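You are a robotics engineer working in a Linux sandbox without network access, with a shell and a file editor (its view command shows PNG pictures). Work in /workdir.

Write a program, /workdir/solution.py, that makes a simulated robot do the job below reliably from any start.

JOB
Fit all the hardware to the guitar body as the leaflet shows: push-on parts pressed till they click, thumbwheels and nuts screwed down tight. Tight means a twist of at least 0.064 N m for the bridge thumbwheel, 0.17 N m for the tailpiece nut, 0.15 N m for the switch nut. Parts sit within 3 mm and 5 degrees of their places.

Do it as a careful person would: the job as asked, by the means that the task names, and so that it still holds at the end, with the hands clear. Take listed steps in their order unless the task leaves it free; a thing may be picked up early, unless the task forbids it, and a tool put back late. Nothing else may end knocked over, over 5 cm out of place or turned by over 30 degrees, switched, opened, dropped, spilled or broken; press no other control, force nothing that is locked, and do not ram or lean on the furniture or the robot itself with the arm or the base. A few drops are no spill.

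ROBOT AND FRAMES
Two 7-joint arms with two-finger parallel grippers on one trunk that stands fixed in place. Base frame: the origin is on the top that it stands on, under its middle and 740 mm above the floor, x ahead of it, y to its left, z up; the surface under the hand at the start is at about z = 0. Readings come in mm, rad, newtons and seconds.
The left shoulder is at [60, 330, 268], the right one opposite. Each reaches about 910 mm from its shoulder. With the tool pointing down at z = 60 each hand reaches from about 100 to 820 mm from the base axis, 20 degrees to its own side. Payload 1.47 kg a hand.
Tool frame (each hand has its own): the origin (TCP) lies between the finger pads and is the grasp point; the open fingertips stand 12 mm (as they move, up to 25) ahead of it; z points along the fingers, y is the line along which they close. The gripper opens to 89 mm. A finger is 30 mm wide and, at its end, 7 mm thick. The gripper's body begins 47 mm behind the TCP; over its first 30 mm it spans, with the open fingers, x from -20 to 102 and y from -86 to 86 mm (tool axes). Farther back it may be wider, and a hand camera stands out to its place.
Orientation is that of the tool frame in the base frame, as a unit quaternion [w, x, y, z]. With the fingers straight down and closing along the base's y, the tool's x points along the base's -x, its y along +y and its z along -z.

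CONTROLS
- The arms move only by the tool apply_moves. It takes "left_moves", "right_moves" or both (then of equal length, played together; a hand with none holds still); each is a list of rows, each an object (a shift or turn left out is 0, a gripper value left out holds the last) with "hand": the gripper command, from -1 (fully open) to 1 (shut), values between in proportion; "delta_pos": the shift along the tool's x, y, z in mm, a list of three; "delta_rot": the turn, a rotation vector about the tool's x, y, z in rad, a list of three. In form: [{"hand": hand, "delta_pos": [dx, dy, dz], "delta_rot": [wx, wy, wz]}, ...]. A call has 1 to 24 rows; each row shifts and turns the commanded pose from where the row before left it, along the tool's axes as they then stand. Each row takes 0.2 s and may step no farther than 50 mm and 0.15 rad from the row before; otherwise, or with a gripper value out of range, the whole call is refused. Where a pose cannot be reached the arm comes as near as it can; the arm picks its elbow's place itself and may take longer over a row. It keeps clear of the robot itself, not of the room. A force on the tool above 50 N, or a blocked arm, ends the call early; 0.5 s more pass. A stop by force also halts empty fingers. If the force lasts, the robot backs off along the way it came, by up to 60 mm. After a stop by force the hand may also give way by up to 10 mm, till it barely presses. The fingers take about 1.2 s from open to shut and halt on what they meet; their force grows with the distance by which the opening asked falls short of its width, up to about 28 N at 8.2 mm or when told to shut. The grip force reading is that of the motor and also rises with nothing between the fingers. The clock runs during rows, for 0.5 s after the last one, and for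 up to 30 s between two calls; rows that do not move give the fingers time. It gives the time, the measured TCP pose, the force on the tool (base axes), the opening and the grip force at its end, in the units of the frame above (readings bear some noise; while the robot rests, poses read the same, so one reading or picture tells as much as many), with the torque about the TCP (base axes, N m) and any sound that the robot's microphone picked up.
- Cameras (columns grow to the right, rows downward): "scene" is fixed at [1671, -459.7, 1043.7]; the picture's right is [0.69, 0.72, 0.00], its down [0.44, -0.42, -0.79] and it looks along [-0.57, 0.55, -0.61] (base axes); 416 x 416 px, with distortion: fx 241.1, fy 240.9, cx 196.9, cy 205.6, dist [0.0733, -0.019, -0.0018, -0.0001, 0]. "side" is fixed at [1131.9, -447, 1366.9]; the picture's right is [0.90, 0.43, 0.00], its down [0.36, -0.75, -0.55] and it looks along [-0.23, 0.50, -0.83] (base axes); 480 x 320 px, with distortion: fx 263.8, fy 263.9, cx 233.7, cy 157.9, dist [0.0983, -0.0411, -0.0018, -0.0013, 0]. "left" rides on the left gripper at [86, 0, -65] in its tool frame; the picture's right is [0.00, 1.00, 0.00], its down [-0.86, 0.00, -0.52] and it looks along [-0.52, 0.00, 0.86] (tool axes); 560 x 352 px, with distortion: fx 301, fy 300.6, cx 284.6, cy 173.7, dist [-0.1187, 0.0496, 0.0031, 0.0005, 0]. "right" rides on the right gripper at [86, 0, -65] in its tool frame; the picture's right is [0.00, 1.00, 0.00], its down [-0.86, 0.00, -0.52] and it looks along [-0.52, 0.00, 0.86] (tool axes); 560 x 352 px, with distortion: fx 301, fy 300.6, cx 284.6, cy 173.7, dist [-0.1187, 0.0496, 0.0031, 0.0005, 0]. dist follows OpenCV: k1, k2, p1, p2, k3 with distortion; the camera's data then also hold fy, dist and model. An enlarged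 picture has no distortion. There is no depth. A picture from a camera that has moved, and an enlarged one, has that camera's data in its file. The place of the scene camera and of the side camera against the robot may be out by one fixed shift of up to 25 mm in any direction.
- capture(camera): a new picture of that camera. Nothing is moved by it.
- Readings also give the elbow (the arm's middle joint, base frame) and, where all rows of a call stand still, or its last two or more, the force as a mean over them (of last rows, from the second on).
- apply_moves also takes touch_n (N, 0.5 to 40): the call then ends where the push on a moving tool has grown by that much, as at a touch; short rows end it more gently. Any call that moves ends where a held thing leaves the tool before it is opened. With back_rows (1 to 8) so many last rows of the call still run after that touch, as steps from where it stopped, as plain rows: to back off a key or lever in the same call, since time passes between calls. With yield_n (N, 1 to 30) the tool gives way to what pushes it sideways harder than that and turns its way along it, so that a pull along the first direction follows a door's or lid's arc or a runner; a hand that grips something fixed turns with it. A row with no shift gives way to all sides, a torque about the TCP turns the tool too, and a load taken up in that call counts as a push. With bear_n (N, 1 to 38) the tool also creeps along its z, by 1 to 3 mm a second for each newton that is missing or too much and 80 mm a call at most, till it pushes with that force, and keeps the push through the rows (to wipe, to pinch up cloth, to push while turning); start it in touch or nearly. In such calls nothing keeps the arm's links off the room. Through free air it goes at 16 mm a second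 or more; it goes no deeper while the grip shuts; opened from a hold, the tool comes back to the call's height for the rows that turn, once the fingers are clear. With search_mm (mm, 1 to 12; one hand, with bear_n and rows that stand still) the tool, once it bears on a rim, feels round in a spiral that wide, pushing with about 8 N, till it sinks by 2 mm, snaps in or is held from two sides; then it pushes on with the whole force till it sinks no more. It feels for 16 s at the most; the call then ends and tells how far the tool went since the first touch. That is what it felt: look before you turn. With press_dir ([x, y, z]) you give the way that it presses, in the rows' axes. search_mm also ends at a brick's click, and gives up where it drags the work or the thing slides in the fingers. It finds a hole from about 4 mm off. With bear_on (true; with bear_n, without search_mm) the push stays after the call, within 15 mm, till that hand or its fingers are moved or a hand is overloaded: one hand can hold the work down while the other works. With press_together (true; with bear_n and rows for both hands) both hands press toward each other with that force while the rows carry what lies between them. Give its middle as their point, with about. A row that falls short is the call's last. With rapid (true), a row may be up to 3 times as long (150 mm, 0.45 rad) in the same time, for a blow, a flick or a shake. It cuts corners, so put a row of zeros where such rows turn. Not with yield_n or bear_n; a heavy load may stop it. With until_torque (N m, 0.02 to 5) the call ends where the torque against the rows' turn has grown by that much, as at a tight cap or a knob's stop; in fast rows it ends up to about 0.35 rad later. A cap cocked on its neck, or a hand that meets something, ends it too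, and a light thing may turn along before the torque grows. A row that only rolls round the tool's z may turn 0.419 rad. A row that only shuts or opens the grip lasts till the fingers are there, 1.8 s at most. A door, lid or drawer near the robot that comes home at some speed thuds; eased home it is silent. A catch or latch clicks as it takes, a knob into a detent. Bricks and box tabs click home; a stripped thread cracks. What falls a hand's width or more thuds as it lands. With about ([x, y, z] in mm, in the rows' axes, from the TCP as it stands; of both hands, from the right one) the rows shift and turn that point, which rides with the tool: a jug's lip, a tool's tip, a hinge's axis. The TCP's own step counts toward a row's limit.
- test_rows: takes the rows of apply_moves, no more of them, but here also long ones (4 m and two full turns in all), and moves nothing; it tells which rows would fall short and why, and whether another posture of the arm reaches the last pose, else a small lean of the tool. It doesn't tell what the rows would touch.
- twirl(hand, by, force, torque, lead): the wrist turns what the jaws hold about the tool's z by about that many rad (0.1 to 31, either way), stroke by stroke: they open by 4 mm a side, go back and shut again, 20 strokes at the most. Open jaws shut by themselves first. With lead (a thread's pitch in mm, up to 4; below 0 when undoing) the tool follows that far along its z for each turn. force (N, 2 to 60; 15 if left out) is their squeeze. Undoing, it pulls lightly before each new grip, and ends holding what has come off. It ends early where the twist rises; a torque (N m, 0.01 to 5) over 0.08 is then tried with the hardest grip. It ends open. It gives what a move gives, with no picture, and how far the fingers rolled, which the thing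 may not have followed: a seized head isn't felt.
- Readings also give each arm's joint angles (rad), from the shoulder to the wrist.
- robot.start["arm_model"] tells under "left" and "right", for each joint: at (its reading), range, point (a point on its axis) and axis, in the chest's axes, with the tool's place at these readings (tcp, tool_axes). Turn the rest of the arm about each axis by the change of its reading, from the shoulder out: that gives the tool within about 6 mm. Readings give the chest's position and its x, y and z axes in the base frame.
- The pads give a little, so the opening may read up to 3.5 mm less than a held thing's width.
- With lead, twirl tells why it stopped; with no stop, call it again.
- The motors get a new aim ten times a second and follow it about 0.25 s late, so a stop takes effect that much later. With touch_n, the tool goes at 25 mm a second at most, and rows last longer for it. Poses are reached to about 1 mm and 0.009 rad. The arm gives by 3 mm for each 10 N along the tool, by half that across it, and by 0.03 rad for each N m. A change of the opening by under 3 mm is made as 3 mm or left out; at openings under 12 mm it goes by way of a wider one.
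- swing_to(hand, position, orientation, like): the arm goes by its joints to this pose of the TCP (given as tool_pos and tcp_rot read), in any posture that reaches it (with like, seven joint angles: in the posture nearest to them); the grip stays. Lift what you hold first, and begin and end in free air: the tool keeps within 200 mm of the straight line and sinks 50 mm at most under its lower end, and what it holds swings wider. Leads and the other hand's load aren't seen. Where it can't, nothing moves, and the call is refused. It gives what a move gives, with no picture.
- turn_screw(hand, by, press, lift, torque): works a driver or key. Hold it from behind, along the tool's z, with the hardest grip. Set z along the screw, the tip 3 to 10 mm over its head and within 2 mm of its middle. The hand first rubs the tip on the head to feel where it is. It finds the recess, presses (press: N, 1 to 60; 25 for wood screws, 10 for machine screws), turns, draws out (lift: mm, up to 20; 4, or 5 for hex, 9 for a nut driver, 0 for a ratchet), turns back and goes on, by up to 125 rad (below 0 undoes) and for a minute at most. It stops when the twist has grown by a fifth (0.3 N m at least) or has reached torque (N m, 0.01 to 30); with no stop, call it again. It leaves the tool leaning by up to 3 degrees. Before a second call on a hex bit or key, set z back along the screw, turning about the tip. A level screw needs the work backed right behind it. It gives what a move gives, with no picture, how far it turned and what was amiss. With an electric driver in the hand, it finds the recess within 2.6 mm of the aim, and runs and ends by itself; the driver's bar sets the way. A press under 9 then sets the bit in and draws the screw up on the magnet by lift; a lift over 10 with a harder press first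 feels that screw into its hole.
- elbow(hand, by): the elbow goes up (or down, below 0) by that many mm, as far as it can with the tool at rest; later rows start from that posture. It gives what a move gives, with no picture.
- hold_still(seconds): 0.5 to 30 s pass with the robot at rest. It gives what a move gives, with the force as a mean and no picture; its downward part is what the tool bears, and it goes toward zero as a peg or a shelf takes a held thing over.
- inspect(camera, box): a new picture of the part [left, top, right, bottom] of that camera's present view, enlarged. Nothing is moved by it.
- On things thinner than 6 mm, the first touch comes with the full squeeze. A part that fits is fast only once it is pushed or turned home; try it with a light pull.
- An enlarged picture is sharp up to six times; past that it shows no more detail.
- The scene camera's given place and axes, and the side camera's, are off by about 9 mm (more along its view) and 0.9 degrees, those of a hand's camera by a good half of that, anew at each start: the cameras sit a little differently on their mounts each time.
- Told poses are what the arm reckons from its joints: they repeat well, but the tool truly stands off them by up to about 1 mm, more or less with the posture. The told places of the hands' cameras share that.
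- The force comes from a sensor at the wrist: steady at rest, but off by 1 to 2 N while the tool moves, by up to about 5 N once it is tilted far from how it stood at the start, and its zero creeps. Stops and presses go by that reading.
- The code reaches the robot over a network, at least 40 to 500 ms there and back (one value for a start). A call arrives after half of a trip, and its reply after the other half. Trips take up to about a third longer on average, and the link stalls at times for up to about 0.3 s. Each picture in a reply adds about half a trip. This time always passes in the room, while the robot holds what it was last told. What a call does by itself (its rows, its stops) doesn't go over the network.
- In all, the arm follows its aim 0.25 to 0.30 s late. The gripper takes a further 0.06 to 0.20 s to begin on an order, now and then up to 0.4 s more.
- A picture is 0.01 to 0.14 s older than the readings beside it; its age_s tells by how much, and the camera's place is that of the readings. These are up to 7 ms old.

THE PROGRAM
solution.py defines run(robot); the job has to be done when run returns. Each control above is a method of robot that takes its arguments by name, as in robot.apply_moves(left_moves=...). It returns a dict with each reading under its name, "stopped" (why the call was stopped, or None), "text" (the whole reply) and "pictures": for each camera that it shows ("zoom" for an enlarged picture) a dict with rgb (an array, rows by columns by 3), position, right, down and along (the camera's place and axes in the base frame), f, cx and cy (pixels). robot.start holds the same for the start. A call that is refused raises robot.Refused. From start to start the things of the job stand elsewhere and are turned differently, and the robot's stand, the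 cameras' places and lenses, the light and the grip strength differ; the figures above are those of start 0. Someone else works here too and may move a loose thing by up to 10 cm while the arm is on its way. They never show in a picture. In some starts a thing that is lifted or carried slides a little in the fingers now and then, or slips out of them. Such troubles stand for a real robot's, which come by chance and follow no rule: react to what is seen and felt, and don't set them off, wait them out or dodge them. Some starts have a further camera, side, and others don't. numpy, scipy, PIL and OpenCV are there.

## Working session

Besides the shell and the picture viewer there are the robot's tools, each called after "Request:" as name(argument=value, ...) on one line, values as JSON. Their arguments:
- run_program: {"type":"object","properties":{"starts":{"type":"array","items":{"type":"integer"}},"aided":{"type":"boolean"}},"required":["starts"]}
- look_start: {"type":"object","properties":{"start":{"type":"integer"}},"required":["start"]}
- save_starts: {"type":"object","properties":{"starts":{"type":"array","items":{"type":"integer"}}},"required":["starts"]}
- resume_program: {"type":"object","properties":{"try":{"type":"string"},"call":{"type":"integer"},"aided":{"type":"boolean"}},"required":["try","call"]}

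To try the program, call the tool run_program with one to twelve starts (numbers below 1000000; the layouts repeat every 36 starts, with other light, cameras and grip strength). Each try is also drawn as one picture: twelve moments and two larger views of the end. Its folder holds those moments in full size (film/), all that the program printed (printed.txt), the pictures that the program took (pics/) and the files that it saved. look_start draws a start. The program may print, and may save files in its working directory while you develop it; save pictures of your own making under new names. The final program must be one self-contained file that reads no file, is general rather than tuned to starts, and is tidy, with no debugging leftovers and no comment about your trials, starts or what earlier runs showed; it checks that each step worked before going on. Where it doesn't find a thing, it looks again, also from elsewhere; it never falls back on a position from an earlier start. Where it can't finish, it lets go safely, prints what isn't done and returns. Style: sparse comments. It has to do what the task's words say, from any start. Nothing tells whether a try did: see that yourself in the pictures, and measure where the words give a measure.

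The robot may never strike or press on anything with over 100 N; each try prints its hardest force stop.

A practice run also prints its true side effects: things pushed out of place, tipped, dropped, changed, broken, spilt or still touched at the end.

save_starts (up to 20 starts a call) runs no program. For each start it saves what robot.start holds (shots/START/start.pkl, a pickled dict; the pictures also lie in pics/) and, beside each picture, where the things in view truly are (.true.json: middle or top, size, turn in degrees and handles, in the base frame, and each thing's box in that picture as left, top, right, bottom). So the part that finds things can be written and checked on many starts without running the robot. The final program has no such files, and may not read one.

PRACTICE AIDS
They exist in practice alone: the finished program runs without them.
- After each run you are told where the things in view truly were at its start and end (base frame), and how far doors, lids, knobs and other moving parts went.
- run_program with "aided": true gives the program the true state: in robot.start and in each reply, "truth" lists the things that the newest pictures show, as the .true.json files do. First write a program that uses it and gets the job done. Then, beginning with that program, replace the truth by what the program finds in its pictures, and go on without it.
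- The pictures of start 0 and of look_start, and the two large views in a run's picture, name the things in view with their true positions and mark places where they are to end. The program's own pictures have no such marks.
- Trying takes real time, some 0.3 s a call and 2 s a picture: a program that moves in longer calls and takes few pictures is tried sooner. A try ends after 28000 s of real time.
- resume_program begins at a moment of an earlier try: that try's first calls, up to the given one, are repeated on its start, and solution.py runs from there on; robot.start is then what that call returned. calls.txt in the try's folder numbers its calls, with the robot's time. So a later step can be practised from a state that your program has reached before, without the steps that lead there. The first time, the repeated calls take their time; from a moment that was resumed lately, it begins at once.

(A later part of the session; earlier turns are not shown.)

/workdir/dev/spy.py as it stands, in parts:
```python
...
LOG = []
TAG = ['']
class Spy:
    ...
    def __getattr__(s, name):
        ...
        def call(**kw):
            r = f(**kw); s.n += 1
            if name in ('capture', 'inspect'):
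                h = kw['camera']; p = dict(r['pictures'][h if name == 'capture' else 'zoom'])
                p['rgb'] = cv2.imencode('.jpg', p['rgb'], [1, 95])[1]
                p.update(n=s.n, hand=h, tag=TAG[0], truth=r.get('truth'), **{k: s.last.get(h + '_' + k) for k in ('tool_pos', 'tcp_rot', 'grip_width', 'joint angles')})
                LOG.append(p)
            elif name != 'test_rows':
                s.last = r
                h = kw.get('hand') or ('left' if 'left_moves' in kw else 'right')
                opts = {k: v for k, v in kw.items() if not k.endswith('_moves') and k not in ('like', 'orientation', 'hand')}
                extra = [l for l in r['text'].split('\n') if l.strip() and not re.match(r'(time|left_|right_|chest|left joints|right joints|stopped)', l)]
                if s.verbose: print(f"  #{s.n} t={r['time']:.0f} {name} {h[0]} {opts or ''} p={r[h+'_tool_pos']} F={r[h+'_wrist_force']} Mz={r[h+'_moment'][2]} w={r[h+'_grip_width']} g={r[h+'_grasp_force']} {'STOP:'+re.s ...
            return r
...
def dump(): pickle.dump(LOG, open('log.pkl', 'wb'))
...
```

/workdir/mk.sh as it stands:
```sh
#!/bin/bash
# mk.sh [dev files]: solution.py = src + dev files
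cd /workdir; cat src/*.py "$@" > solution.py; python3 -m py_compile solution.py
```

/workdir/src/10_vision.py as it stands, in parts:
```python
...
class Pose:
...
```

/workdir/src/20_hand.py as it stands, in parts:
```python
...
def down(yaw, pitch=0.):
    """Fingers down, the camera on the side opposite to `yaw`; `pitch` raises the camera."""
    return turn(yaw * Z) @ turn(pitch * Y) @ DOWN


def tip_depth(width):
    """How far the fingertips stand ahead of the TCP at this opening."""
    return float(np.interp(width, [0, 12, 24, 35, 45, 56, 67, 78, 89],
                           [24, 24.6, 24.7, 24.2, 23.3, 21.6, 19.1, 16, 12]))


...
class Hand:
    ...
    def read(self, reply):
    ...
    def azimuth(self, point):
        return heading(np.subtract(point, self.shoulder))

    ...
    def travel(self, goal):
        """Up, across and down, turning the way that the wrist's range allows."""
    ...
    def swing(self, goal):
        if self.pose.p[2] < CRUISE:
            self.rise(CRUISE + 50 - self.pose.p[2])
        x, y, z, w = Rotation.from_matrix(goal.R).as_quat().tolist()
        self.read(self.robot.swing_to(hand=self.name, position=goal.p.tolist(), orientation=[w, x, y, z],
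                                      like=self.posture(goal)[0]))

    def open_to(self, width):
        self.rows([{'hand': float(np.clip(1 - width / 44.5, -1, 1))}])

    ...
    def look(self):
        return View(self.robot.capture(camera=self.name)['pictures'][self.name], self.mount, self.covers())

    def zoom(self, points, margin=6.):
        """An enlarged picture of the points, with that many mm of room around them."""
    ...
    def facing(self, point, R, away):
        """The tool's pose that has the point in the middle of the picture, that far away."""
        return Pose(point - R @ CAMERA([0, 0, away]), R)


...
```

View /workdir/tmp/a.png

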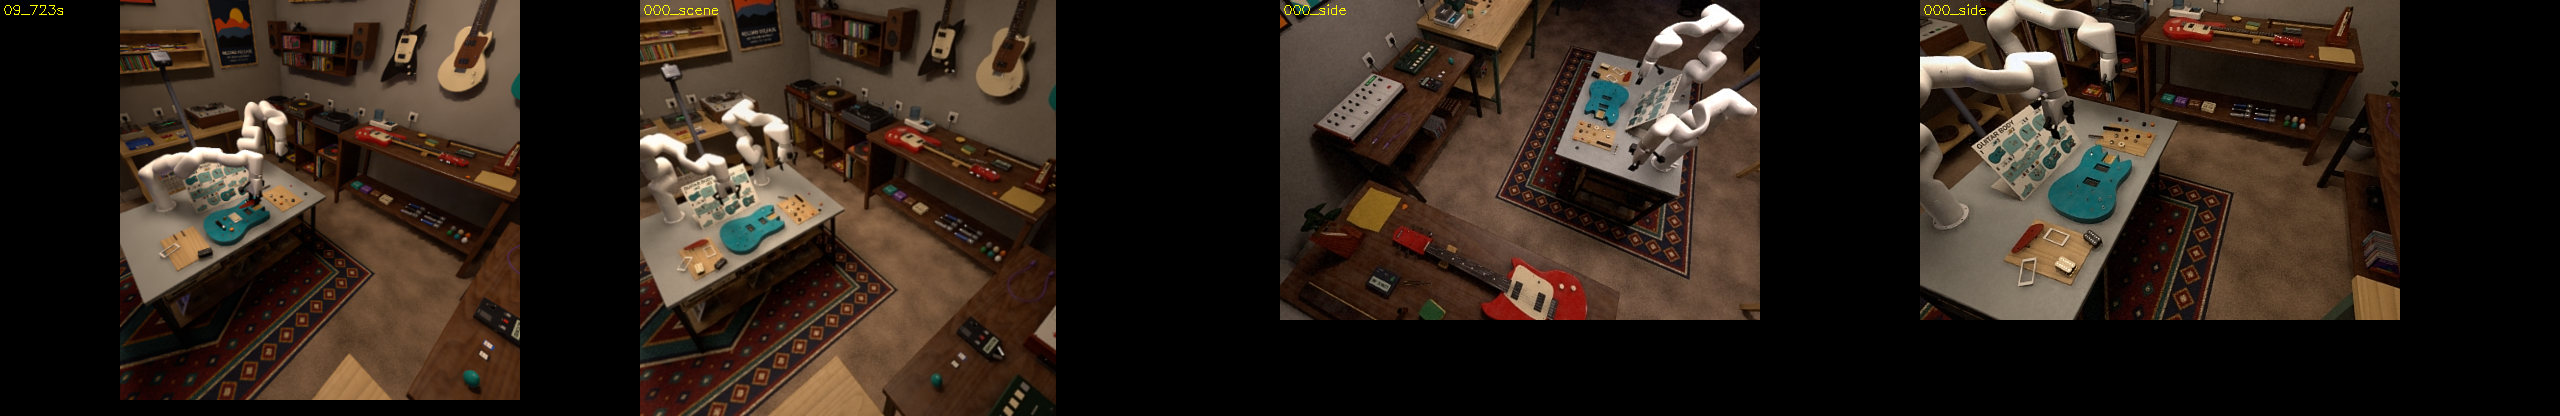

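```bash
cd /workdir && python3 - <<'EOF'
s=open('dev/spy.py').read()
s=s.replace("""g={r[h+'_grasp_force']} ""","""g={r[h+'_grasp_force']} e={r[h+'_elbow'][2]:.0f}/{r[h+'_joint angles'][2]:.1f} """)
open('dev/spy.py','w').write(s)
EOF
cat > dev/e4.py <<'EOF'
def run(robot):
    robot = Spy(robot, False)
    L, R = Hand(robot, 'left'), Hand(robot, 'right')
    def park(h): h.swing(Pose([380, 430*h.side, 260], down(math.pi + .3*h.side)))
    park(L); park(R)
    C = np.array([525, -20, 42.])
    for h in (R, L):
        TAG[0] = 'cal'
        for dy, pitch, away, off in ((0, -.1, 330, (0, 0, 0)), (-2.2, .1, 290, (0, 0, 0)), (-1.1, -.3, 230, (0, 0, 0)), (1.1, .15, 230, (0, 0, 0)), (2.2, -.2, 280, (0, 0, 0))):
            h.travel(h.facing(C + off, down(h.azimuth(C) + math.pi + dy, pitch), away)); h.look()
        TAG[0] = 'finger'
        h.travel(Pose([470, 0, 260], down(h.azimuth(C) + math.pi + 1.5 * h.side)))
        for w in (89, 45, 20):
            h.open_to(w); h.zoom(h.pose([[x, y*(w/2+7), tip_depth(w)] for x in (15, -15) for y in (1, -1)]), 6)
        h.open_to(89)
        if h is R:
            TAG[0] = 'leaf'
            h.travel(Pose([450, 0, 290], down(-3.14, -.6))); h.look(); 
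            print([t for t in LOG[-1]['truth'] if 'leaflet' in t['name']])
            h.zoom([[250, 20, 40], [250, 190, 40], [250, -60, 100], [230, 190, 110]], 10)
        park(h)
        TAG[0] = 'tile'
        for x in (420, 590):
            for y in (270, 450):
                P = np.array([x, (y + (20 if h is R else 0)) * h.side, 10.])
                h.travel(h.facing(P, down(math.pi, -.35), 330)); h.zoom([P + [a, b, 0] for a in (-105, 105) for b in (-110, 110)], 0)
        park(h)
    dump()
EOF
./mk.sh dev/spy.py dev/e4.py
```

```text
(no output)
```

Request:
run_program(starts=[0,1,2,3,4,5,9,13,14,22,23,27], aided=true)

```text
start 0: the program crashed; ended at 12 s after 6 calls; force stops 0; side effects: none; picture: runs/014_start0/film.png
truly, at the start (base frame, mm): guitar body middle [539.0, -35.0, 35.0], turned 93.0 degrees; saddle bridge middle [337.0, 301.0, 7.0], turned -180.0 degrees; tailpiece middle [438.0, 377.0, 15.0], turned 90.0 degrees; switch washer middle [520.0, 255.0, 19.0], turned 90.0 degrees; black pickup middle [659.0, -312.0, 22.0], turned -19.0 degrees; pickup ring middle [512.0, -319.0, 12.0], turned 87.0 degrees; cream pickup middle [613.0, -411.0, 22.0], turned 82.0 degrees; pickup ring middle [498.0, -441.0, 12.0], turned -167.0 degrees; bridge thumbwheel middle [520.0, 315.0, 12.0], turned 90.0 degrees; tailpiece nut middle [420.0, 266.0, 16.0], turned 131.0 degrees; bridge thumbwheel middle [534.0, 379.0, 12.0], turned 34.0 degrees; tailpiece nut middle [463.0, 264.0, 16.0], turned -104.0 degrees; volume knob middle [583.0, 264.0, 17.0], turned -42.0 degrees; volume knob middle [398.0, 461.0, 9.0], turned 62.0 degrees; tone knob middle [616.0, 346.0, 17.0], turned -65.0 degrees; tone knob middle [609.0, 474.0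, 9.0], turned -96.0 degrees
truly, at the end (base frame, mm): guitar body middle [539.0, -35.0, 35.0], turned 93.0 degrees; saddle bridge middle [337.0, 301.0, 7.0], turned -180.0 degrees; tailpiece middle [438.0, 377.0, 15.0], turned 90.0 degrees; switch washer middle [520.0, 255.0, 19.0], turned 90.0 degrees; black pickup middle [659.0, -312.0, 22.0], turned -19.0 degrees; pickup ring middle [512.0, -319.0, 12.0], turned 87.0 degrees; cream pickup middle [613.0, -411.0, 22.0], turned 82.0 degrees; pickup ring middle [498.0, -441.0, 12.0], turned -167.0 degrees; bridge thumbwheel middle [520.0, 315.0, 12.0], turned 90.0 degrees; tailpiece nut middle [420.0, 266.0, 16.0], turned 131.0 degrees; bridge thumbwheel middle [534.0, 379.0, 12.0], turned 34.0 degrees; tailpiece nut middle [463.0, 264.0, 16.0], turned -104.0 degrees; volume knob middle [583.0, 264.0, 17.0], turned -42.0 degrees; volume knob middle [398.0, 461.0, 9.0], turned 62.0 degrees; tone knob middle [616.0, 346.0, 17.0], turned -65.0 degrees; tone knob middle [609.0, 474.0, 9.0], turned -96.0 degrees
Traceback (most recent call last):
  File "solution.py", line 463, in run
    h.travel(h.facing(C + off, down(h.azimuth(C) + math.pi + dy, pitch), away)); h.look()
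    ~~~~~~~~^^^^^^^^^^^^^^^^^^^^^^^^^^^^^^^^^^^^^^^^^^^^^^^^^^^^^^^^^^^^^^^^^^^
  File "solution.py", line 380, in travel
    self.swing(Pose([*goal.p[:2], max(height, CRUISE + 50)], goal.R))
    ~~~~~~~~~~^^^^^^^^^^^^^^^^^^^^^^^^^^^^^^^^^^^^^^^^^^^^^^^^^^^^^^^
  File "solution.py", line 389, in swing
    self.read(self.robot.swing_to(hand=self.name, position=goal.p.tolist(), orientation=[w, x, y, z],
              ~~~~~~~~~~~~~~~~~~~^^^^^^^^^^^^^^^^^^^^^^^^^^^^^^^^^^^^^^^^^^^^^^^^^^^^^^^^^^^^^^^^^^^^
  File "solution.py", line 438, in call
    r = f(**kw); s.n += 1
Refused: it found no way there; nothing moved

start 1: the program crashed; ended at 13 s after 6 calls; force stops 0; side effects: none; picture: runs/014_start1/film.png
truly, at the start (base frame, mm): guitar body middle [504.0, 33.0, 35.0], turned 93.0 degrees; saddle bridge middle [352.0, 361.0, 8.0], turned -173.0 degrees; tailpiece middle [438.0, 427.0, 15.0], turned 90.0 degrees; switch washer middle [520.0, 305.0, 19.0], turned 90.0 degrees; black pickup middle [613.0, -269.0, 22.0], turned 96.0 degrees; pickup ring middle [516.0, -228.0, 12.0], turned 93.0 degrees; cream pickup middle [613.0, -361.0, 22.0], turned 82.0 degrees; pickup ring middle [493.0, -421.0, 11.0], turned -161.0 degrees; bridge thumbwheel middle [539.0, 378.0, 12.0], turned -135.0 degrees; tailpiece nut middle [464.0, 305.0, 16.0], turned 90.0 degrees; bridge thumbwheel middle [520.0, 423.0, 12.0], turned 90.0 degrees; tailpiece nut middle [465.0, 345.0, 16.0], turned 73.0 degrees; volume knob middle [635.0, 315.0, 17.0], turned -39.0 degrees; volume knob middle [628.0, 496.0, 9.0], turned -100.0 degrees; tone knob middle [597.0, 370.0, 17.0], turned 107.0 degrees; tone knob middle [557.0, 504.0, 9.0], turned 114.0 degrees
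truly, at the end (base frame, mm): guitar body middle [504.0, 33.0, 35.0], turned 93.0 degrees; saddle bridge middle [352.0, 361.0, 8.0], turned -173.0 degrees; tailpiece middle [438.0, 427.0, 15.0], turned 90.0 degrees; switch washer middle [520.0, 305.0, 19.0], turned 90.0 degrees; black pickup middle [613.0, -269.0, 22.0], turned 96.0 degrees; pickup ring middle [516.0, -228.0, 12.0], turned 93.0 degrees; cream pickup middle [613.0, -361.0, 22.0], turned 82.0 degrees; pickup ring middle [493.0, -421.0, 11.0], turned -161.0 degrees; bridge thumbwheel middle [539.0, 378.0, 12.0], turned -135.0 degrees; tailpiece nut middle [464.0, 305.0, 16.0], turned 90.0 degrees; bridge thumbwheel middle [520.0, 423.0, 12.0], turned 90.0 degrees; tailpiece nut middle [465.0, 345.0, 16.0], turned 73.0 degrees; volume knob middle [635.0, 315.0, 17.0], turned -39.0 degrees; volume knob middle [628.0, 496.0, 9.0], turned -100.0 degrees; tone knob middle [597.0, 370.0, 17.0], turned 107.0 degrees; tone knob middle [557.0, 504.0, 9.0], turned 114.0 degrees
Traceback (most recent call last):
  File "solution.py", line 463, in run
    h.travel(h.facing(C + off, down(h.azimuth(C) + math.pi + dy, pitch), away)); h.look()
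    ~~~~~~~~^^^^^^^^^^^^^^^^^^^^^^^^^^^^^^^^^^^^^^^^^^^^^^^^^^^^^^^^^^^^^^^^^^^
  File "solution.py", line 380, in travel
    self.swing(Pose([*goal.p[:2], max(height, CRUISE + 50)], goal.R))
    ~~~~~~~~~~^^^^^^^^^^^^^^^^^^^^^^^^^^^^^^^^^^^^^^^^^^^^^^^^^^^^^^^
  File "solution.py", line 389, in swing
    self.read(self.robot.swing_to(hand=self.name, position=goal.p.tolist(), orientation=[w, x, y, z],
              ~~~~~~~~~~~~~~~~~~~^^^^^^^^^^^^^^^^^^^^^^^^^^^^^^^^^^^^^^^^^^^^^^^^^^^^^^^^^^^^^^^^^^^^
  File "solution.py", line 438, in call
    r = f(**kw); s.n += 1
Refused: it found no way there; nothing moved

start 2: the program crashed; ended at 11 s after 6 calls; force stops 0; side effects: guitar leaflet is still touched; picture: runs/014_start2/film.png
truly, at the start (base frame, mm): guitar body middle [508.0, 23.0, 35.0], turned 88.0 degrees; saddle bridge middle [383.0, 300.0, 16.0], turned 49.0 degrees; tailpiece middle [438.0, 427.0, 15.0], turned 90.0 degrees; switch washer middle [520.0, 305.0, 19.0], turned 90.0 degrees; black pickup middle [619.0, -248.0, 22.0], turned 164.0 degrees; pickup ring middle [512.0, -269.0, 12.0], turned 87.0 degrees; cream pickup middle [613.0, -361.0, 22.0], turned 82.0 degrees; pickup ring middle [500.0, -426.0, 10.0], turned -141.0 degrees; bridge thumbwheel middle [520.0, 365.0, 12.0], turned 90.0 degrees; tailpiece nut middle [464.0, 305.0, 16.0], turned 90.0 degrees; bridge thumbwheel middle [520.0, 423.0, 12.0], turned 90.0 degrees; tailpiece nut middle [441.0, 365.0, 16.0], turned -172.0 degrees; volume knob middle [630.0, 305.0, 17.0], turned 90.0 degrees; volume knob middle [634.0, 489.0, 9.0], turned 4.0 degrees; tone knob middle [491.0, 508.0, 9.0], turned 136.0 degrees; tone knob middle [617.0, 380.0, 17.0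], turned -62.0 degrees
truly, at the end (base frame, mm): guitar body middle [508.0, 23.0, 35.0], turned 88.0 degrees; saddle bridge middle [383.0, 300.0, 16.0], turned 49.0 degrees; tailpiece middle [438.0, 427.0, 15.0], turned 90.0 degrees; switch washer middle [520.0, 305.0, 19.0], turned 90.0 degrees; black pickup middle [619.0, -248.0, 22.0], turned 164.0 degrees; pickup ring middle [512.0, -269.0, 12.0], turned 87.0 degrees; cream pickup middle [613.0, -361.0, 22.0], turned 82.0 degrees; pickup ring middle [500.0, -426.0, 10.0], turned -141.0 degrees; bridge thumbwheel middle [520.0, 365.0, 12.0], turned 90.0 degrees; tailpiece nut middle [464.0, 305.0, 16.0], turned 90.0 degrees; bridge thumbwheel middle [520.0, 423.0, 12.0], turned 90.0 degrees; tailpiece nut middle [441.0, 365.0, 16.0], turned -172.0 degrees; volume knob middle [630.0, 305.0, 17.0], turned 90.0 degrees; volume knob middle [634.0, 489.0, 9.0], turned 4.0 degrees; tone knob middle [491.0, 508.0, 9.0], turned 136.0 degrees; tone knob middle [617.0, 380.0, 17.0], turned -62.0 degrees
Traceback (most recent call last):
  File "solution.py", line 463, in run
    h.travel(h.facing(C + off, down(h.azimuth(C) + math.pi + dy, pitch), away)); h.look()
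    ~~~~~~~~^^^^^^^^^^^^^^^^^^^^^^^^^^^^^^^^^^^^^^^^^^^^^^^^^^^^^^^^^^^^^^^^^^^
  File "solution.py", line 380, in travel
    self.swing(Pose([*goal.p[:2], max(height, CRUISE + 50)], goal.R))
    ~~~~~~~~~~^^^^^^^^^^^^^^^^^^^^^^^^^^^^^^^^^^^^^^^^^^^^^^^^^^^^^^^
  File "solution.py", line 389, in swing
    self.read(self.robot.swing_to(hand=self.name, position=goal.p.tolist(), orientation=[w, x, y, z],
              ~~~~~~~~~~~~~~~~~~~^^^^^^^^^^^^^^^^^^^^^^^^^^^^^^^^^^^^^^^^^^^^^^^^^^^^^^^^^^^^^^^^^^^^
  File "solution.py", line 438, in call
    r = f(**kw); s.n += 1
Refused: it found no way there; nothing moved

start 3: the program crashed; ended at 13 s after 6 calls; force stops 0; side effects: none; picture: runs/014_start3/film.png
truly, at the start (base frame, mm): guitar body middle [517.0, 27.0, 35.0], turned 94.0 degrees; saddle bridge middle [354.0, 343.0, 12.0], turned 116.0 degrees; tailpiece middle [438.0, 427.0, 15.0], turned 90.0 degrees; switch washer middle [520.0, 305.0, 19.0], turned 90.0 degrees; black pickup middle [658.0, -259.0, 22.0], turned -157.0 degrees; pickup ring middle [517.0, -271.0, 12.0], turned 87.0 degrees; cream pickup middle [619.0, -362.0, 22.0], turned 82.0 degrees; pickup ring middle [517.0, -412.0, 12.0], turned -140.0 degrees; bridge thumbwheel middle [531.0, 358.0, 12.0], turned 144.0 degrees; tailpiece nut middle [464.0, 305.0, 16.0], turned 90.0 degrees; bridge thumbwheel middle [526.0, 407.0, 12.0], turned 97.0 degrees; tailpiece nut middle [464.0, 361.0, 16.0], turned 90.0 degrees; volume knob middle [590.0, 517.0, 9.0], turned 180.0 degrees; volume knob middle [638.0, 406.0, 17.0], turned -5.0 degrees; tone knob middle [571.0, 309.0, 17.0], turned 73.0 degrees; tone knob middle [634.0, 301.0, 17.0], turned -6.0 degrees
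truly, at the end (base frame, mm): guitar body middle [517.0, 27.0, 35.0], turned 94.0 degrees; saddle bridge middle [354.0, 343.0, 12.0], turned 116.0 degrees; tailpiece middle [438.0, 427.0, 15.0], turned 90.0 degrees; switch washer middle [520.0, 305.0, 19.0], turned 90.0 degrees; black pickup middle [658.0, -259.0, 22.0], turned -157.0 degrees; pickup ring middle [517.0, -271.0, 12.0], turned 87.0 degrees; cream pickup middle [619.0, -362.0, 22.0], turned 82.0 degrees; pickup ring middle [517.0, -412.0, 12.0], turned -140.0 degrees; bridge thumbwheel middle [531.0, 358.0, 12.0], turned 144.0 degrees; tailpiece nut middle [464.0, 305.0, 16.0], turned 90.0 degrees; bridge thumbwheel middle [526.0, 407.0, 12.0], turned 97.0 degrees; tailpiece nut middle [464.0, 361.0, 16.0], turned 90.0 degrees; volume knob middle [590.0, 517.0, 9.0], turned 180.0 degrees; volume knob middle [638.0, 406.0, 17.0], turned -5.0 degrees; tone knob middle [571.0, 309.0, 17.0], turned 73.0 degrees; tone knob middle [634.0, 301.0, 17.0], turned -6.0 degrees
Traceback (most recent call last):
  File "solution.py", line 463, in run
    h.travel(h.facing(C + off, down(h.azimuth(C) + math.pi + dy, pitch), away)); h.look()
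    ~~~~~~~~^^^^^^^^^^^^^^^^^^^^^^^^^^^^^^^^^^^^^^^^^^^^^^^^^^^^^^^^^^^^^^^^^^^
  File "solution.py", line 380, in travel
    self.swing(Pose([*goal.p[:2], max(height, CRUISE + 50)], goal.R))
    ~~~~~~~~~~^^^^^^^^^^^^^^^^^^^^^^^^^^^^^^^^^^^^^^^^^^^^^^^^^^^^^^^
  File "solution.py", line 389, in swing
    self.read(self.robot.swing_to(hand=self.name, position=goal.p.tolist(), orientation=[w, x, y, z],
              ~~~~~~~~~~~~~~~~~~~^^^^^^^^^^^^^^^^^^^^^^^^^^^^^^^^^^^^^^^^^^^^^^^^^^^^^^^^^^^^^^^^^^^^
  File "solution.py", line 438, in call
    r = f(**kw); s.n += 1
Refused: it found no way there; nothing moved

start 4: the program crashed; ended at 13 s after 6 calls; force stops 0; side effects: none; picture: runs/014_start4/film.png
truly, at the start (base frame, mm): guitar body middle [519.0, 33.0, 35.0], turned 94.0 degrees; saddle bridge middle [370.0, 327.0, 14.0], turned -135.0 degrees; tailpiece middle [438.0, 427.0, 15.0], turned 90.0 degrees; switch washer middle [520.0, 305.0, 19.0], turned 90.0 degrees; black pickup middle [620.0, -262.0, 22.0], turned 114.0 degrees; pickup ring middle [512.0, -269.0, 12.0], turned 87.0 degrees; cream pickup middle [613.0, -361.0, 22.0], turned 82.0 degrees; pickup ring middle [512.0, -406.0, 12.0], turned 168.0 degrees; bridge thumbwheel middle [520.0, 365.0, 12.0], turned 90.0 degrees; tailpiece nut middle [464.0, 305.0, 16.0], turned 90.0 degrees; bridge thumbwheel middle [520.0, 423.0, 12.0], turned 90.0 degrees; tailpiece nut middle [464.0, 361.0, 16.0], turned 90.0 degrees; volume knob middle [417.0, 514.0, 9.0], turned 86.0 degrees; volume knob middle [617.0, 446.0, 17.0], turned 125.0 degrees; tone knob middle [635.0, 391.0, 17.0], turned 45.0 degrees; tone knob middle [473.0, 502.0, 9.0], turned 133.0 degrees
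truly, at the end (base frame, mm): guitar body middle [519.0, 33.0, 35.0], turned 94.0 degrees; saddle bridge middle [370.0, 327.0, 14.0], turned -135.0 degrees; tailpiece middle [438.0, 427.0, 15.0], turned 90.0 degrees; switch washer middle [520.0, 305.0, 19.0], turned 90.0 degrees; black pickup middle [620.0, -262.0, 22.0], turned 114.0 degrees; pickup ring middle [512.0, -269.0, 12.0], turned 87.0 degrees; cream pickup middle [613.0, -361.0, 22.0], turned 82.0 degrees; pickup ring middle [512.0, -406.0, 12.0], turned 168.0 degrees; bridge thumbwheel middle [520.0, 365.0, 12.0], turned 90.0 degrees; tailpiece nut middle [464.0, 305.0, 16.0], turned 90.0 degrees; bridge thumbwheel middle [520.0, 423.0, 12.0], turned 90.0 degrees; tailpiece nut middle [464.0, 361.0, 16.0], turned 90.0 degrees; volume knob middle [417.0, 514.0, 9.0], turned 86.0 degrees; volume knob middle [617.0, 446.0, 17.0], turned 125.0 degrees; tone knob middle [635.0, 391.0, 17.0], turned 45.0 degrees; tone knob middle [473.0, 502.0, 9.0], turned 133.0 degrees
Traceback (most recent call last):
  File "solution.py", line 463, in run
    h.travel(h.facing(C + off, down(h.azimuth(C) + math.pi + dy, pitch), away)); h.look()
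    ~~~~~~~~^^^^^^^^^^^^^^^^^^^^^^^^^^^^^^^^^^^^^^^^^^^^^^^^^^^^^^^^^^^^^^^^^^^
  File "solution.py", line 380, in travel
    self.swing(Pose([*goal.p[:2], max(height, CRUISE + 50)], goal.R))
    ~~~~~~~~~~^^^^^^^^^^^^^^^^^^^^^^^^^^^^^^^^^^^^^^^^^^^^^^^^^^^^^^^
  File "solution.py", line 389, in swing
    self.read(self.robot.swing_to(hand=self.name, position=goal.p.tolist(), orientation=[w, x, y, z],
              ~~~~~~~~~~~~~~~~~~~^^^^^^^^^^^^^^^^^^^^^^^^^^^^^^^^^^^^^^^^^^^^^^^^^^^^^^^^^^^^^^^^^^^^
  File "solution.py", line 438, in call
    r = f(**kw); s.n += 1
Refused: it found no way there; nothing moved

start 5: the program crashed; ended at 12 s after 6 calls; force stops 0; side effects: none; picture: runs/014_start5/film.png
truly, at the start (base frame, mm): guitar body middle [509.0, 34.0, 35.0], turned 87.0 degrees; saddle bridge middle [379.0, 306.0, 15.0], turned 59.0 degrees; tailpiece middle [438.0, 427.0, 15.0], turned 90.0 degrees; switch washer middle [520.0, 305.0, 19.0], turned 90.0 degrees; black pickup middle [613.0, -269.0, 22.0], turned 96.0 degrees; pickup ring middle [512.0, -269.0, 12.0], turned 87.0 degrees; cream pickup middle [613.0, -361.0, 22.0], turned 82.0 degrees; pickup ring middle [507.0, -375.0, 12.0], turned 2.0 degrees; bridge thumbwheel middle [527.0, 354.0, 12.0], turned 140.0 degrees; tailpiece nut middle [464.0, 305.0, 16.0], turned 90.0 degrees; bridge thumbwheel middle [520.0, 423.0, 12.0], turned 90.0 degrees; tailpiece nut middle [464.0, 361.0, 16.0], turned 90.0 degrees; volume knob middle [508.0, 509.0, 9.0], turned 126.0 degrees; volume knob middle [430.0, 481.0, 9.0], turned 170.0 degrees; tone knob middle [558.0, 527.0, 9.0], turned 82.0 degrees; tone knob middle [631.0, 424.0, 17.0], turned 142.0 degrees
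truly, at the end (base frame, mm): guitar body middle [509.0, 34.0, 35.0], turned 87.0 degrees; saddle bridge middle [379.0, 306.0, 15.0], turned 59.0 degrees; tailpiece middle [438.0, 427.0, 15.0], turned 90.0 degrees; switch washer middle [520.0, 305.0, 19.0], turned 90.0 degrees; black pickup middle [613.0, -269.0, 22.0], turned 96.0 degrees; pickup ring middle [512.0, -269.0, 12.0], turned 87.0 degrees; cream pickup middle [613.0, -361.0, 22.0], turned 82.0 degrees; pickup ring middle [507.0, -375.0, 12.0], turned 2.0 degrees; bridge thumbwheel middle [527.0, 354.0, 12.0], turned 140.0 degrees; tailpiece nut middle [464.0, 305.0, 16.0], turned 90.0 degrees; bridge thumbwheel middle [520.0, 423.0, 12.0], turned 90.0 degrees; tailpiece nut middle [464.0, 361.0, 16.0], turned 90.0 degrees; volume knob middle [508.0, 509.0, 9.0], turned 126.0 degrees; volume knob middle [430.0, 481.0, 9.0], turned 170.0 degrees; tone knob middle [558.0, 527.0, 9.0], turned 82.0 degrees; tone knob middle [631.0, 424.0, 17.0], turned 142.0 degrees
Traceback (most recent call last):
  File "solution.py", line 463, in run
    h.travel(h.facing(C + off, down(h.azimuth(C) + math.pi + dy, pitch), away)); h.look()
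    ~~~~~~~~^^^^^^^^^^^^^^^^^^^^^^^^^^^^^^^^^^^^^^^^^^^^^^^^^^^^^^^^^^^^^^^^^^^
  File "solution.py", line 380, in travel
    self.swing(Pose([*goal.p[:2], max(height, CRUISE + 50)], goal.R))
    ~~~~~~~~~~^^^^^^^^^^^^^^^^^^^^^^^^^^^^^^^^^^^^^^^^^^^^^^^^^^^^^^^
  File "solution.py", line 389, in swing
    self.read(self.robot.swing_to(hand=self.name, position=goal.p.tolist(), orientation=[w, x, y, z],
              ~~~~~~~~~~~~~~~~~~~^^^^^^^^^^^^^^^^^^^^^^^^^^^^^^^^^^^^^^^^^^^^^^^^^^^^^^^^^^^^^^^^^^^^
  File "solution.py", line 438, in call
    r = f(**kw); s.n += 1
Refused: it found no way there; nothing moved

start 9: the program crashed; ended at 12 s after 6 calls; force stops 0; side effects: none; picture: runs/014_start9/film.png
truly, at the start (base frame, mm): guitar body middle [537.0, -76.0, 35.0], turned 85.0 degrees; saddle bridge middle [405.0, 378.0, 7.0], turned 85.0 degrees; tailpiece middle [430.0, 258.0, 15.0], turned 2.0 degrees; switch washer middle [520.0, 205.0, 19.0], turned 90.0 degrees; black pickup middle [613.0, -369.0, 22.0], turned 96.0 degrees; pickup ring middle [512.0, -369.0, 12.0], turned 87.0 degrees; cream pickup middle [613.0, -461.0, 22.0], turned 82.0 degrees; pickup ring middle [497.0, -506.0, 12.0], turned -77.0 degrees; bridge thumbwheel middle [473.0, 274.0, 12.0], turned 173.0 degrees; tailpiece nut middle [464.0, 205.0, 16.0], turned 90.0 degrees; bridge thumbwheel middle [520.0, 323.0, 12.0], turned 90.0 degrees; tailpiece nut middle [477.0, 337.0, 16.0], turned 1.0 degrees; volume knob middle [630.0, 205.0, 17.0], turned 90.0 degrees; volume knob middle [623.0, 401.0, 9.0], turned 9.0 degrees; tone knob middle [447.0, 427.0, 9.0], turned -58.0 degrees; tone knob middle [575.0, 205.0, 17.0], turned 90.0 degrees
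truly, at the end (base frame, mm): guitar body middle [537.0, -76.0, 35.0], turned 85.0 degrees; saddle bridge middle [405.0, 378.0, 7.0], turned 85.0 degrees; tailpiece middle [430.0, 258.0, 15.0], turned 2.0 degrees; switch washer middle [520.0, 205.0, 19.0], turned 90.0 degrees; black pickup middle [613.0, -369.0, 22.0], turned 96.0 degrees; pickup ring middle [512.0, -369.0, 12.0], turned 87.0 degrees; cream pickup middle [613.0, -461.0, 22.0], turned 82.0 degrees; pickup ring middle [497.0, -506.0, 12.0], turned -77.0 degrees; bridge thumbwheel middle [473.0, 274.0, 12.0], turned 173.0 degrees; tailpiece nut middle [464.0, 205.0, 16.0], turned 90.0 degrees; bridge thumbwheel middle [520.0, 323.0, 12.0], turned 90.0 degrees; tailpiece nut middle [477.0, 337.0, 16.0], turned 1.0 degrees; volume knob middle [630.0, 205.0, 17.0], turned 90.0 degrees; volume knob middle [623.0, 401.0, 9.0], turned 9.0 degrees; tone knob middle [447.0, 427.0, 9.0], turned -58.0 degrees; tone knob middle [575.0, 205.0, 17.0], turned 90.0 degrees
Traceback (most recent call last):
  File "solution.py", line 463, in run
    h.travel(h.facing(C + off, down(h.azimuth(C) + math.pi + dy, pitch), away)); h.look()
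    ~~~~~~~~^^^^^^^^^^^^^^^^^^^^^^^^^^^^^^^^^^^^^^^^^^^^^^^^^^^^^^^^^^^^^^^^^^^
  File "solution.py", line 380, in travel
    self.swing(Pose([*goal.p[:2], max(height, CRUISE + 50)], goal.R))
    ~~~~~~~~~~^^^^^^^^^^^^^^^^^^^^^^^^^^^^^^^^^^^^^^^^^^^^^^^^^^^^^^^
  File "solution.py", line 389, in swing
    self.read(self.robot.swing_to(hand=self.name, position=goal.p.tolist(), orientation=[w, x, y, z],
              ~~~~~~~~~~~~~~~~~~~^^^^^^^^^^^^^^^^^^^^^^^^^^^^^^^^^^^^^^^^^^^^^^^^^^^^^^^^^^^^^^^^^^^^
  File "solution.py", line 438, in call
    r = f(**kw); s.n += 1
Refused: it found no way there; nothing moved

start 13: the program crashed; ended at 12 s after 6 calls; force stops 0; side effects: none; picture: runs/014_start13/film.png
truly, at the start (base frame, mm): guitar body middle [515.0, 24.0, 35.0], turned 90.0 degrees; saddle bridge middle [395.0, 311.0, 16.0], turned 176.0 degrees; tailpiece middle [438.0, 427.0, 15.0], turned 90.0 degrees; switch washer middle [520.0, 305.0, 19.0], turned 90.0 degrees; black pickup middle [663.0, -237.0, 22.0], turned 133.0 degrees; pickup ring middle [520.0, -251.0, 12.0], turned -125.0 degrees; cream pickup middle [613.0, -361.0, 22.0], turned 82.0 degrees; pickup ring middle [494.0, -419.0, 11.0], turned -19.0 degrees; bridge thumbwheel middle [520.0, 365.0, 12.0], turned 90.0 degrees; tailpiece nut middle [441.0, 311.0, 16.0], turned -78.0 degrees; bridge thumbwheel middle [520.0, 423.0, 12.0], turned 90.0 degrees; tailpiece nut middle [442.0, 375.0, 16.0], turned -86.0 degrees; volume knob middle [488.0, 525.0, 9.0], turned -166.0 degrees; volume knob middle [626.0, 324.0, 17.0], turned 161.0 degrees; tone knob middle [627.0, 523.0, 9.0], turned 149.0 degrees; tone knob middle [550.0, 527.0, 9.0], turned 107.0 degrees
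truly, at the end (base frame, mm): guitar body middle [515.0, 24.0, 35.0], turned 90.0 degrees; saddle bridge middle [395.0, 311.0, 16.0], turned 176.0 degrees; tailpiece middle [438.0, 427.0, 15.0], turned 90.0 degrees; switch washer middle [520.0, 305.0, 19.0], turned 90.0 degrees; black pickup middle [663.0, -237.0, 22.0], turned 133.0 degrees; pickup ring middle [520.0, -251.0, 12.0], turned -125.0 degrees; cream pickup middle [613.0, -361.0, 22.0], turned 82.0 degrees; pickup ring middle [494.0, -419.0, 11.0], turned -19.0 degrees; bridge thumbwheel middle [520.0, 365.0, 12.0], turned 90.0 degrees; tailpiece nut middle [441.0, 311.0, 16.0], turned -78.0 degrees; bridge thumbwheel middle [520.0, 423.0, 12.0], turned 90.0 degrees; tailpiece nut middle [442.0, 375.0, 16.0], turned -86.0 degrees; volume knob middle [488.0, 525.0, 9.0], turned -166.0 degrees; volume knob middle [626.0, 324.0, 17.0], turned 161.0 degrees; tone knob middle [627.0, 523.0, 9.0], turned 149.0 degrees; tone knob middle [550.0, 527.0, 9.0], turned 107.0 degrees
Traceback (most recent call last):
  File "solution.py", line 463, in run
    h.travel(h.facing(C + off, down(h.azimuth(C) + math.pi + dy, pitch), away)); h.look()
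    ~~~~~~~~^^^^^^^^^^^^^^^^^^^^^^^^^^^^^^^^^^^^^^^^^^^^^^^^^^^^^^^^^^^^^^^^^^^
  File "solution.py", line 380, in travel
    self.swing(Pose([*goal.p[:2], max(height, CRUISE + 50)], goal.R))
    ~~~~~~~~~~^^^^^^^^^^^^^^^^^^^^^^^^^^^^^^^^^^^^^^^^^^^^^^^^^^^^^^^
  File "solution.py", line 389, in swing
    self.read(self.robot.swing_to(hand=self.name, position=goal.p.tolist(), orientation=[w, x, y, z],
              ~~~~~~~~~~~~~~~~~~~^^^^^^^^^^^^^^^^^^^^^^^^^^^^^^^^^^^^^^^^^^^^^^^^^^^^^^^^^^^^^^^^^^^^
  File "solution.py", line 438, in call
    r = f(**kw); s.n += 1
Refused: it found no way there; nothing moved

start 14: the program crashed; ended at 13 s after 6 calls; force stops 0; side effects: guitar leaflet is still touched; picture: runs/014_start14/film.png
truly, at the start (base frame, mm): guitar body middle [541.0, 25.0, 35.0], turned 88.0 degrees; saddle bridge middle [351.0, 324.0, 12.0], turned -91.0 degrees; tailpiece middle [438.0, 427.0, 15.0], turned 90.0 degrees; switch washer middle [520.0, 305.0, 19.0], turned 90.0 degrees; black pickup middle [670.0, -252.0, 20.0], turned -17.0 degrees; pickup ring middle [545.0, -267.0, 12.0], turned -21.0 degrees; cream pickup middle [613.0, -361.0, 22.0], turned 82.0 degrees; pickup ring middle [512.0, -361.0, 12.0], turned 92.0 degrees; bridge thumbwheel middle [534.0, 385.0, 12.0], turned -173.0 degrees; tailpiece nut middle [464.0, 305.0, 16.0], turned 90.0 degrees; bridge thumbwheel middle [520.0, 423.0, 12.0], turned 90.0 degrees; tailpiece nut middle [464.0, 361.0, 16.0], turned 90.0 degrees; volume knob middle [627.0, 502.0, 9.0], turned -10.0 degrees; volume knob middle [522.0, 492.0, 9.0], turned 33.0 degrees; tone knob middle [384.0, 526.0, 9.0], turned 83.0 degrees; tone knob middle [577.0, 521.0,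 9.0], turned -12.0 degrees
truly, at the end (base frame, mm): guitar body middle [541.0, 25.0, 35.0], turned 88.0 degrees; saddle bridge middle [351.0, 324.0, 12.0], turned -91.0 degrees; tailpiece middle [438.0, 427.0, 15.0], turned 90.0 degrees; switch washer middle [520.0, 305.0, 19.0], turned 90.0 degrees; black pickup middle [670.0, -252.0, 20.0], turned -17.0 degrees; pickup ring middle [545.0, -267.0, 12.0], turned -21.0 degrees; cream pickup middle [613.0, -361.0, 22.0], turned 82.0 degrees; pickup ring middle [512.0, -361.0, 12.0], turned 92.0 degrees; bridge thumbwheel middle [534.0, 385.0, 12.0], turned -173.0 degrees; tailpiece nut middle [464.0, 305.0, 16.0], turned 90.0 degrees; bridge thumbwheel middle [520.0, 423.0, 12.0], turned 90.0 degrees; tailpiece nut middle [464.0, 361.0, 16.0], turned 90.0 degrees; volume knob middle [627.0, 502.0, 9.0], turned -10.0 degrees; volume knob middle [522.0, 492.0, 9.0], turned 33.0 degrees; tone knob middle [384.0, 526.0, 9.0], turned 83.0 degrees; tone knob middle [577.0, 521.0, 9.0], turned -12.0 degrees
Traceback (most recent call last):
  File "solution.py", line 463, in run
    h.travel(h.facing(C + off, down(h.azimuth(C) + math.pi + dy, pitch), away)); h.look()
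    ~~~~~~~~^^^^^^^^^^^^^^^^^^^^^^^^^^^^^^^^^^^^^^^^^^^^^^^^^^^^^^^^^^^^^^^^^^^
  File "solution.py", line 380, in travel
    self.swing(Pose([*goal.p[:2], max(height, CRUISE + 50)], goal.R))
    ~~~~~~~~~~^^^^^^^^^^^^^^^^^^^^^^^^^^^^^^^^^^^^^^^^^^^^^^^^^^^^^^^
  File "solution.py", line 389, in swing
    self.read(self.robot.swing_to(hand=self.name, position=goal.p.tolist(), orientation=[w, x, y, z],
              ~~~~~~~~~~~~~~~~~~~^^^^^^^^^^^^^^^^^^^^^^^^^^^^^^^^^^^^^^^^^^^^^^^^^^^^^^^^^^^^^^^^^^^^
  File "solution.py", line 438, in call
    r = f(**kw); s.n += 1
Refused: it found no way there; nothing moved

start 22: the program crashed; ended at 15 s after 6 calls; force stops 0; side effects: none; picture: runs/014_start22/film.png
truly, at the start (base frame, mm): guitar body middle [527.0, -81.0, 35.0], turned 90.0 degrees; saddle bridge middle [359.0, 148.0, 7.0], turned -86.0 degrees; tailpiece middle [452.0, 341.0, 15.0], turned 159.0 degrees; switch washer middle [520.0, 205.0, 19.0], turned 90.0 degrees; black pickup middle [637.0, -354.0, 22.0], turned 171.0 degrees; pickup ring middle [512.0, -369.0, 12.0], turned 87.0 degrees; cream pickup middle [613.0, -461.0, 22.0], turned 82.0 degrees; pickup ring middle [513.0, -483.0, 12.0], turned -139.0 degrees; bridge thumbwheel middle [520.0, 265.0, 12.0], turned 90.0 degrees; tailpiece nut middle [464.0, 205.0, 16.0], turned 90.0 degrees; bridge thumbwheel middle [520.0, 323.0, 12.0], turned 90.0 degrees; tailpiece nut middle [464.0, 261.0, 16.0], turned 90.0 degrees; volume knob middle [608.0, 200.0, 17.0], turned -155.0 degrees; volume knob middle [510.0, 379.0, 9.0], turned -104.0 degrees; tone knob middle [634.0, 413.0, 9.0], turned -49.0 degrees; tone knob middle [581.0, 416.0, 9.0], turned 11.0 degrees
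truly, at the end (base frame, mm): guitar body middle [527.0, -81.0, 35.0], turned 90.0 degrees; saddle bridge middle [359.0, 148.0, 7.0], turned -86.0 degrees; tailpiece middle [452.0, 341.0, 15.0], turned 159.0 degrees; switch washer middle [520.0, 205.0, 19.0], turned 90.0 degrees; black pickup middle [637.0, -354.0, 22.0], turned 171.0 degrees; pickup ring middle [512.0, -369.0, 12.0], turned 87.0 degrees; cream pickup middle [613.0, -461.0, 22.0], turned 82.0 degrees; pickup ring middle [513.0, -483.0, 12.0], turned -139.0 degrees; bridge thumbwheel middle [520.0, 265.0, 12.0], turned 90.0 degrees; tailpiece nut middle [464.0, 205.0, 16.0], turned 90.0 degrees; bridge thumbwheel middle [520.0, 323.0, 12.0], turned 90.0 degrees; tailpiece nut middle [464.0, 261.0, 16.0], turned 90.0 degrees; volume knob middle [608.0, 200.0, 17.0], turned -155.0 degrees; volume knob middle [510.0, 379.0, 9.0], turned -104.0 degrees; tone knob middle [634.0, 413.0, 9.0], turned -49.0 degrees; tone knob middle [581.0, 416.0, 9.0], turned 11.0 degrees
Traceback (most recent call last):
  File "solution.py", line 463, in run
    h.travel(h.facing(C + off, down(h.azimuth(C) + math.pi + dy, pitch), away)); h.look()
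    ~~~~~~~~^^^^^^^^^^^^^^^^^^^^^^^^^^^^^^^^^^^^^^^^^^^^^^^^^^^^^^^^^^^^^^^^^^^
  File "solution.py", line 380, in travel
    self.swing(Pose([*goal.p[:2], max(height, CRUISE + 50)], goal.R))
    ~~~~~~~~~~^^^^^^^^^^^^^^^^^^^^^^^^^^^^^^^^^^^^^^^^^^^^^^^^^^^^^^^
  File "solution.py", line 389, in swing
    self.read(self.robot.swing_to(hand=self.name, position=goal.p.tolist(), orientation=[w, x, y, z],
              ~~~~~~~~~~~~~~~~~~~^^^^^^^^^^^^^^^^^^^^^^^^^^^^^^^^^^^^^^^^^^^^^^^^^^^^^^^^^^^^^^^^^^^^
  File "solution.py", line 438, in call
    r = f(**kw); s.n += 1
Refused: it found no way there; nothing moved

start 23: the program crashed; ended at 12 s after 6 calls; force stops 0; side effects: guitar leaflet is still touched; picture: runs/014_start23/film.png
truly, at the start (base frame, mm): guitar body middle [515.0, -76.0, 35.0], turned 90.0 degrees; saddle bridge middle [403.0, 193.0, 16.0], turned -14.0 degrees; tailpiece middle [438.0, 327.0, 15.0], turned 90.0 degrees; switch washer middle [520.0, 205.0, 19.0], turned 90.0 degrees; black pickup middle [613.0, -369.0, 22.0], turned 96.0 degrees; pickup ring middle [512.0, -369.0, 12.0], turned 87.0 degrees; cream pickup middle [613.0, -461.0, 22.0], turned 82.0 degrees; pickup ring middle [500.0, -508.0, 12.0], turned 172.0 degrees; bridge thumbwheel middle [520.0, 265.0, 12.0], turned 90.0 degrees; tailpiece nut middle [464.0, 205.0, 16.0], turned 90.0 degrees; bridge thumbwheel middle [524.0, 343.0, 12.0], turned -1.0 degrees; tailpiece nut middle [455.0, 262.0, 16.0], turned 14.0 degrees; volume knob middle [449.0, 403.0, 9.0], turned 138.0 degrees; volume knob middle [606.0, 359.0, 17.0], turned 67.0 degrees; tone knob middle [573.0, 313.0, 17.0], turned -32.0 degrees; tone knob middle [575.0, 205.0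, 17.0], turned 90.0 degrees
truly, at the end (base frame, mm): guitar body middle [515.0, -76.0, 35.0], turned 90.0 degrees; saddle bridge middle [403.0, 193.0, 16.0], turned -14.0 degrees; tailpiece middle [438.0, 327.0, 15.0], turned 90.0 degrees; switch washer middle [520.0, 205.0, 19.0], turned 90.0 degrees; black pickup middle [613.0, -369.0, 22.0], turned 96.0 degrees; pickup ring middle [512.0, -369.0, 12.0], turned 87.0 degrees; cream pickup middle [613.0, -461.0, 22.0], turned 82.0 degrees; pickup ring middle [500.0, -508.0, 12.0], turned 172.0 degrees; bridge thumbwheel middle [520.0, 265.0, 12.0], turned 90.0 degrees; tailpiece nut middle [464.0, 205.0, 16.0], turned 90.0 degrees; bridge thumbwheel middle [524.0, 343.0, 12.0], turned -1.0 degrees; tailpiece nut middle [455.0, 262.0, 16.0], turned 14.0 degrees; volume knob middle [449.0, 403.0, 9.0], turned 138.0 degrees; volume knob middle [606.0, 359.0, 17.0], turned 67.0 degrees; tone knob middle [573.0, 313.0, 17.0], turned -32.0 degrees; tone knob middle [575.0, 205.0, 17.0], turned 90.0 degrees
Traceback (most recent call last):
  File "solution.py", line 463, in run
    h.travel(h.facing(C + off, down(h.azimuth(C) + math.pi + dy, pitch), away)); h.look()
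    ~~~~~~~~^^^^^^^^^^^^^^^^^^^^^^^^^^^^^^^^^^^^^^^^^^^^^^^^^^^^^^^^^^^^^^^^^^^
  File "solution.py", line 380, in travel
    self.swing(Pose([*goal.p[:2], max(height, CRUISE + 50)], goal.R))
    ~~~~~~~~~~^^^^^^^^^^^^^^^^^^^^^^^^^^^^^^^^^^^^^^^^^^^^^^^^^^^^^^^
  File "solution.py", line 389, in swing
    self.read(self.robot.swing_to(hand=self.name, position=goal.p.tolist(), orientation=[w, x, y, z],
              ~~~~~~~~~~~~~~~~~~~^^^^^^^^^^^^^^^^^^^^^^^^^^^^^^^^^^^^^^^^^^^^^^^^^^^^^^^^^^^^^^^^^^^^
  File "solution.py", line 438, in call
    r = f(**kw); s.n += 1
Refused: it found no way there; nothing moved

start 27: the program crashed; ended at 12 s after 6 calls; force stops 0; side effects: none; picture: runs/014_start27/film.png
truly, at the start (base frame, mm): guitar body middle [530.0, -66.0, 35.0], turned 93.0 degrees; saddle bridge middle [400.0, 254.0, 16.0], turned 47.0 degrees; tailpiece middle [438.0, 327.0, 15.0], turned 90.0 degrees; switch washer middle [520.0, 205.0, 19.0], turned 90.0 degrees; black pickup middle [647.0, -359.0, 22.0], turned 15.0 degrees; pickup ring middle [542.0, -356.0, 12.0], turned 3.0 degrees; cream pickup middle [620.0, -465.0, 22.0], turned 80.0 degrees; pickup ring middle [489.0, -512.0, 11.0], turned -79.0 degrees; bridge thumbwheel middle [520.0, 265.0, 12.0], turned 90.0 degrees; tailpiece nut middle [464.0, 205.0, 16.0], turned 90.0 degrees; bridge thumbwheel middle [538.0, 216.0, 12.0], turned -119.0 degrees; tailpiece nut middle [476.0, 274.0, 16.0], turned 169.0 degrees; volume knob middle [636.0, 283.0, 17.0], turned -104.0 degrees; volume knob middle [523.0, 404.0, 9.0], turned -175.0 degrees; tone knob middle [414.0, 412.0, 9.0], turned -128.0 degrees; tone knob middle [577.0, 416.0, 9.0], turned 40.0 degrees
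truly, at the end (base frame, mm): guitar body middle [530.0, -66.0, 35.0], turned 93.0 degrees; saddle bridge middle [400.0, 254.0, 16.0], turned 47.0 degrees; tailpiece middle [438.0, 327.0, 15.0], turned 90.0 degrees; switch washer middle [520.0, 205.0, 19.0], turned 90.0 degrees; black pickup middle [647.0, -359.0, 22.0], turned 15.0 degrees; pickup ring middle [542.0, -356.0, 12.0], turned 3.0 degrees; cream pickup middle [620.0, -465.0, 22.0], turned 80.0 degrees; pickup ring middle [489.0, -512.0, 11.0], turned -79.0 degrees; bridge thumbwheel middle [520.0, 265.0, 12.0], turned 90.0 degrees; tailpiece nut middle [464.0, 205.0, 16.0], turned 90.0 degrees; bridge thumbwheel middle [538.0, 216.0, 12.0], turned -119.0 degrees; tailpiece nut middle [476.0, 274.0, 16.0], turned 169.0 degrees; volume knob middle [636.0, 283.0, 17.0], turned -104.0 degrees; volume knob middle [523.0, 404.0, 9.0], turned -175.0 degrees; tone knob middle [414.0, 412.0, 9.0], turned -128.0 degrees; tone knob middle [577.0, 416.0, 9.0], turned 40.0 degrees
Traceback (most recent call last):
  File "solution.py", line 463, in run
    h.travel(h.facing(C + off, down(h.azimuth(C) + math.pi + dy, pitch), away)); h.look()
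    ~~~~~~~~^^^^^^^^^^^^^^^^^^^^^^^^^^^^^^^^^^^^^^^^^^^^^^^^^^^^^^^^^^^^^^^^^^^
  File "solution.py", line 380, in travel
    self.swing(Pose([*goal.p[:2], max(height, CRUISE + 50)], goal.R))
    ~~~~~~~~~~^^^^^^^^^^^^^^^^^^^^^^^^^^^^^^^^^^^^^^^^^^^^^^^^^^^^^^^
  File "solution.py", line 389, in swing
    self.read(self.robot.swing_to(hand=self.name, position=goal.p.tolist(), orientation=[w, x, y, z],
              ~~~~~~~~~~~~~~~~~~~^^^^^^^^^^^^^^^^^^^^^^^^^^^^^^^^^^^^^^^^^^^^^^^^^^^^^^^^^^^^^^^^^^^^
  File "solution.py", line 438, in call
    r = f(**kw); s.n += 1
Refused: it found no way there; nothing moved
```

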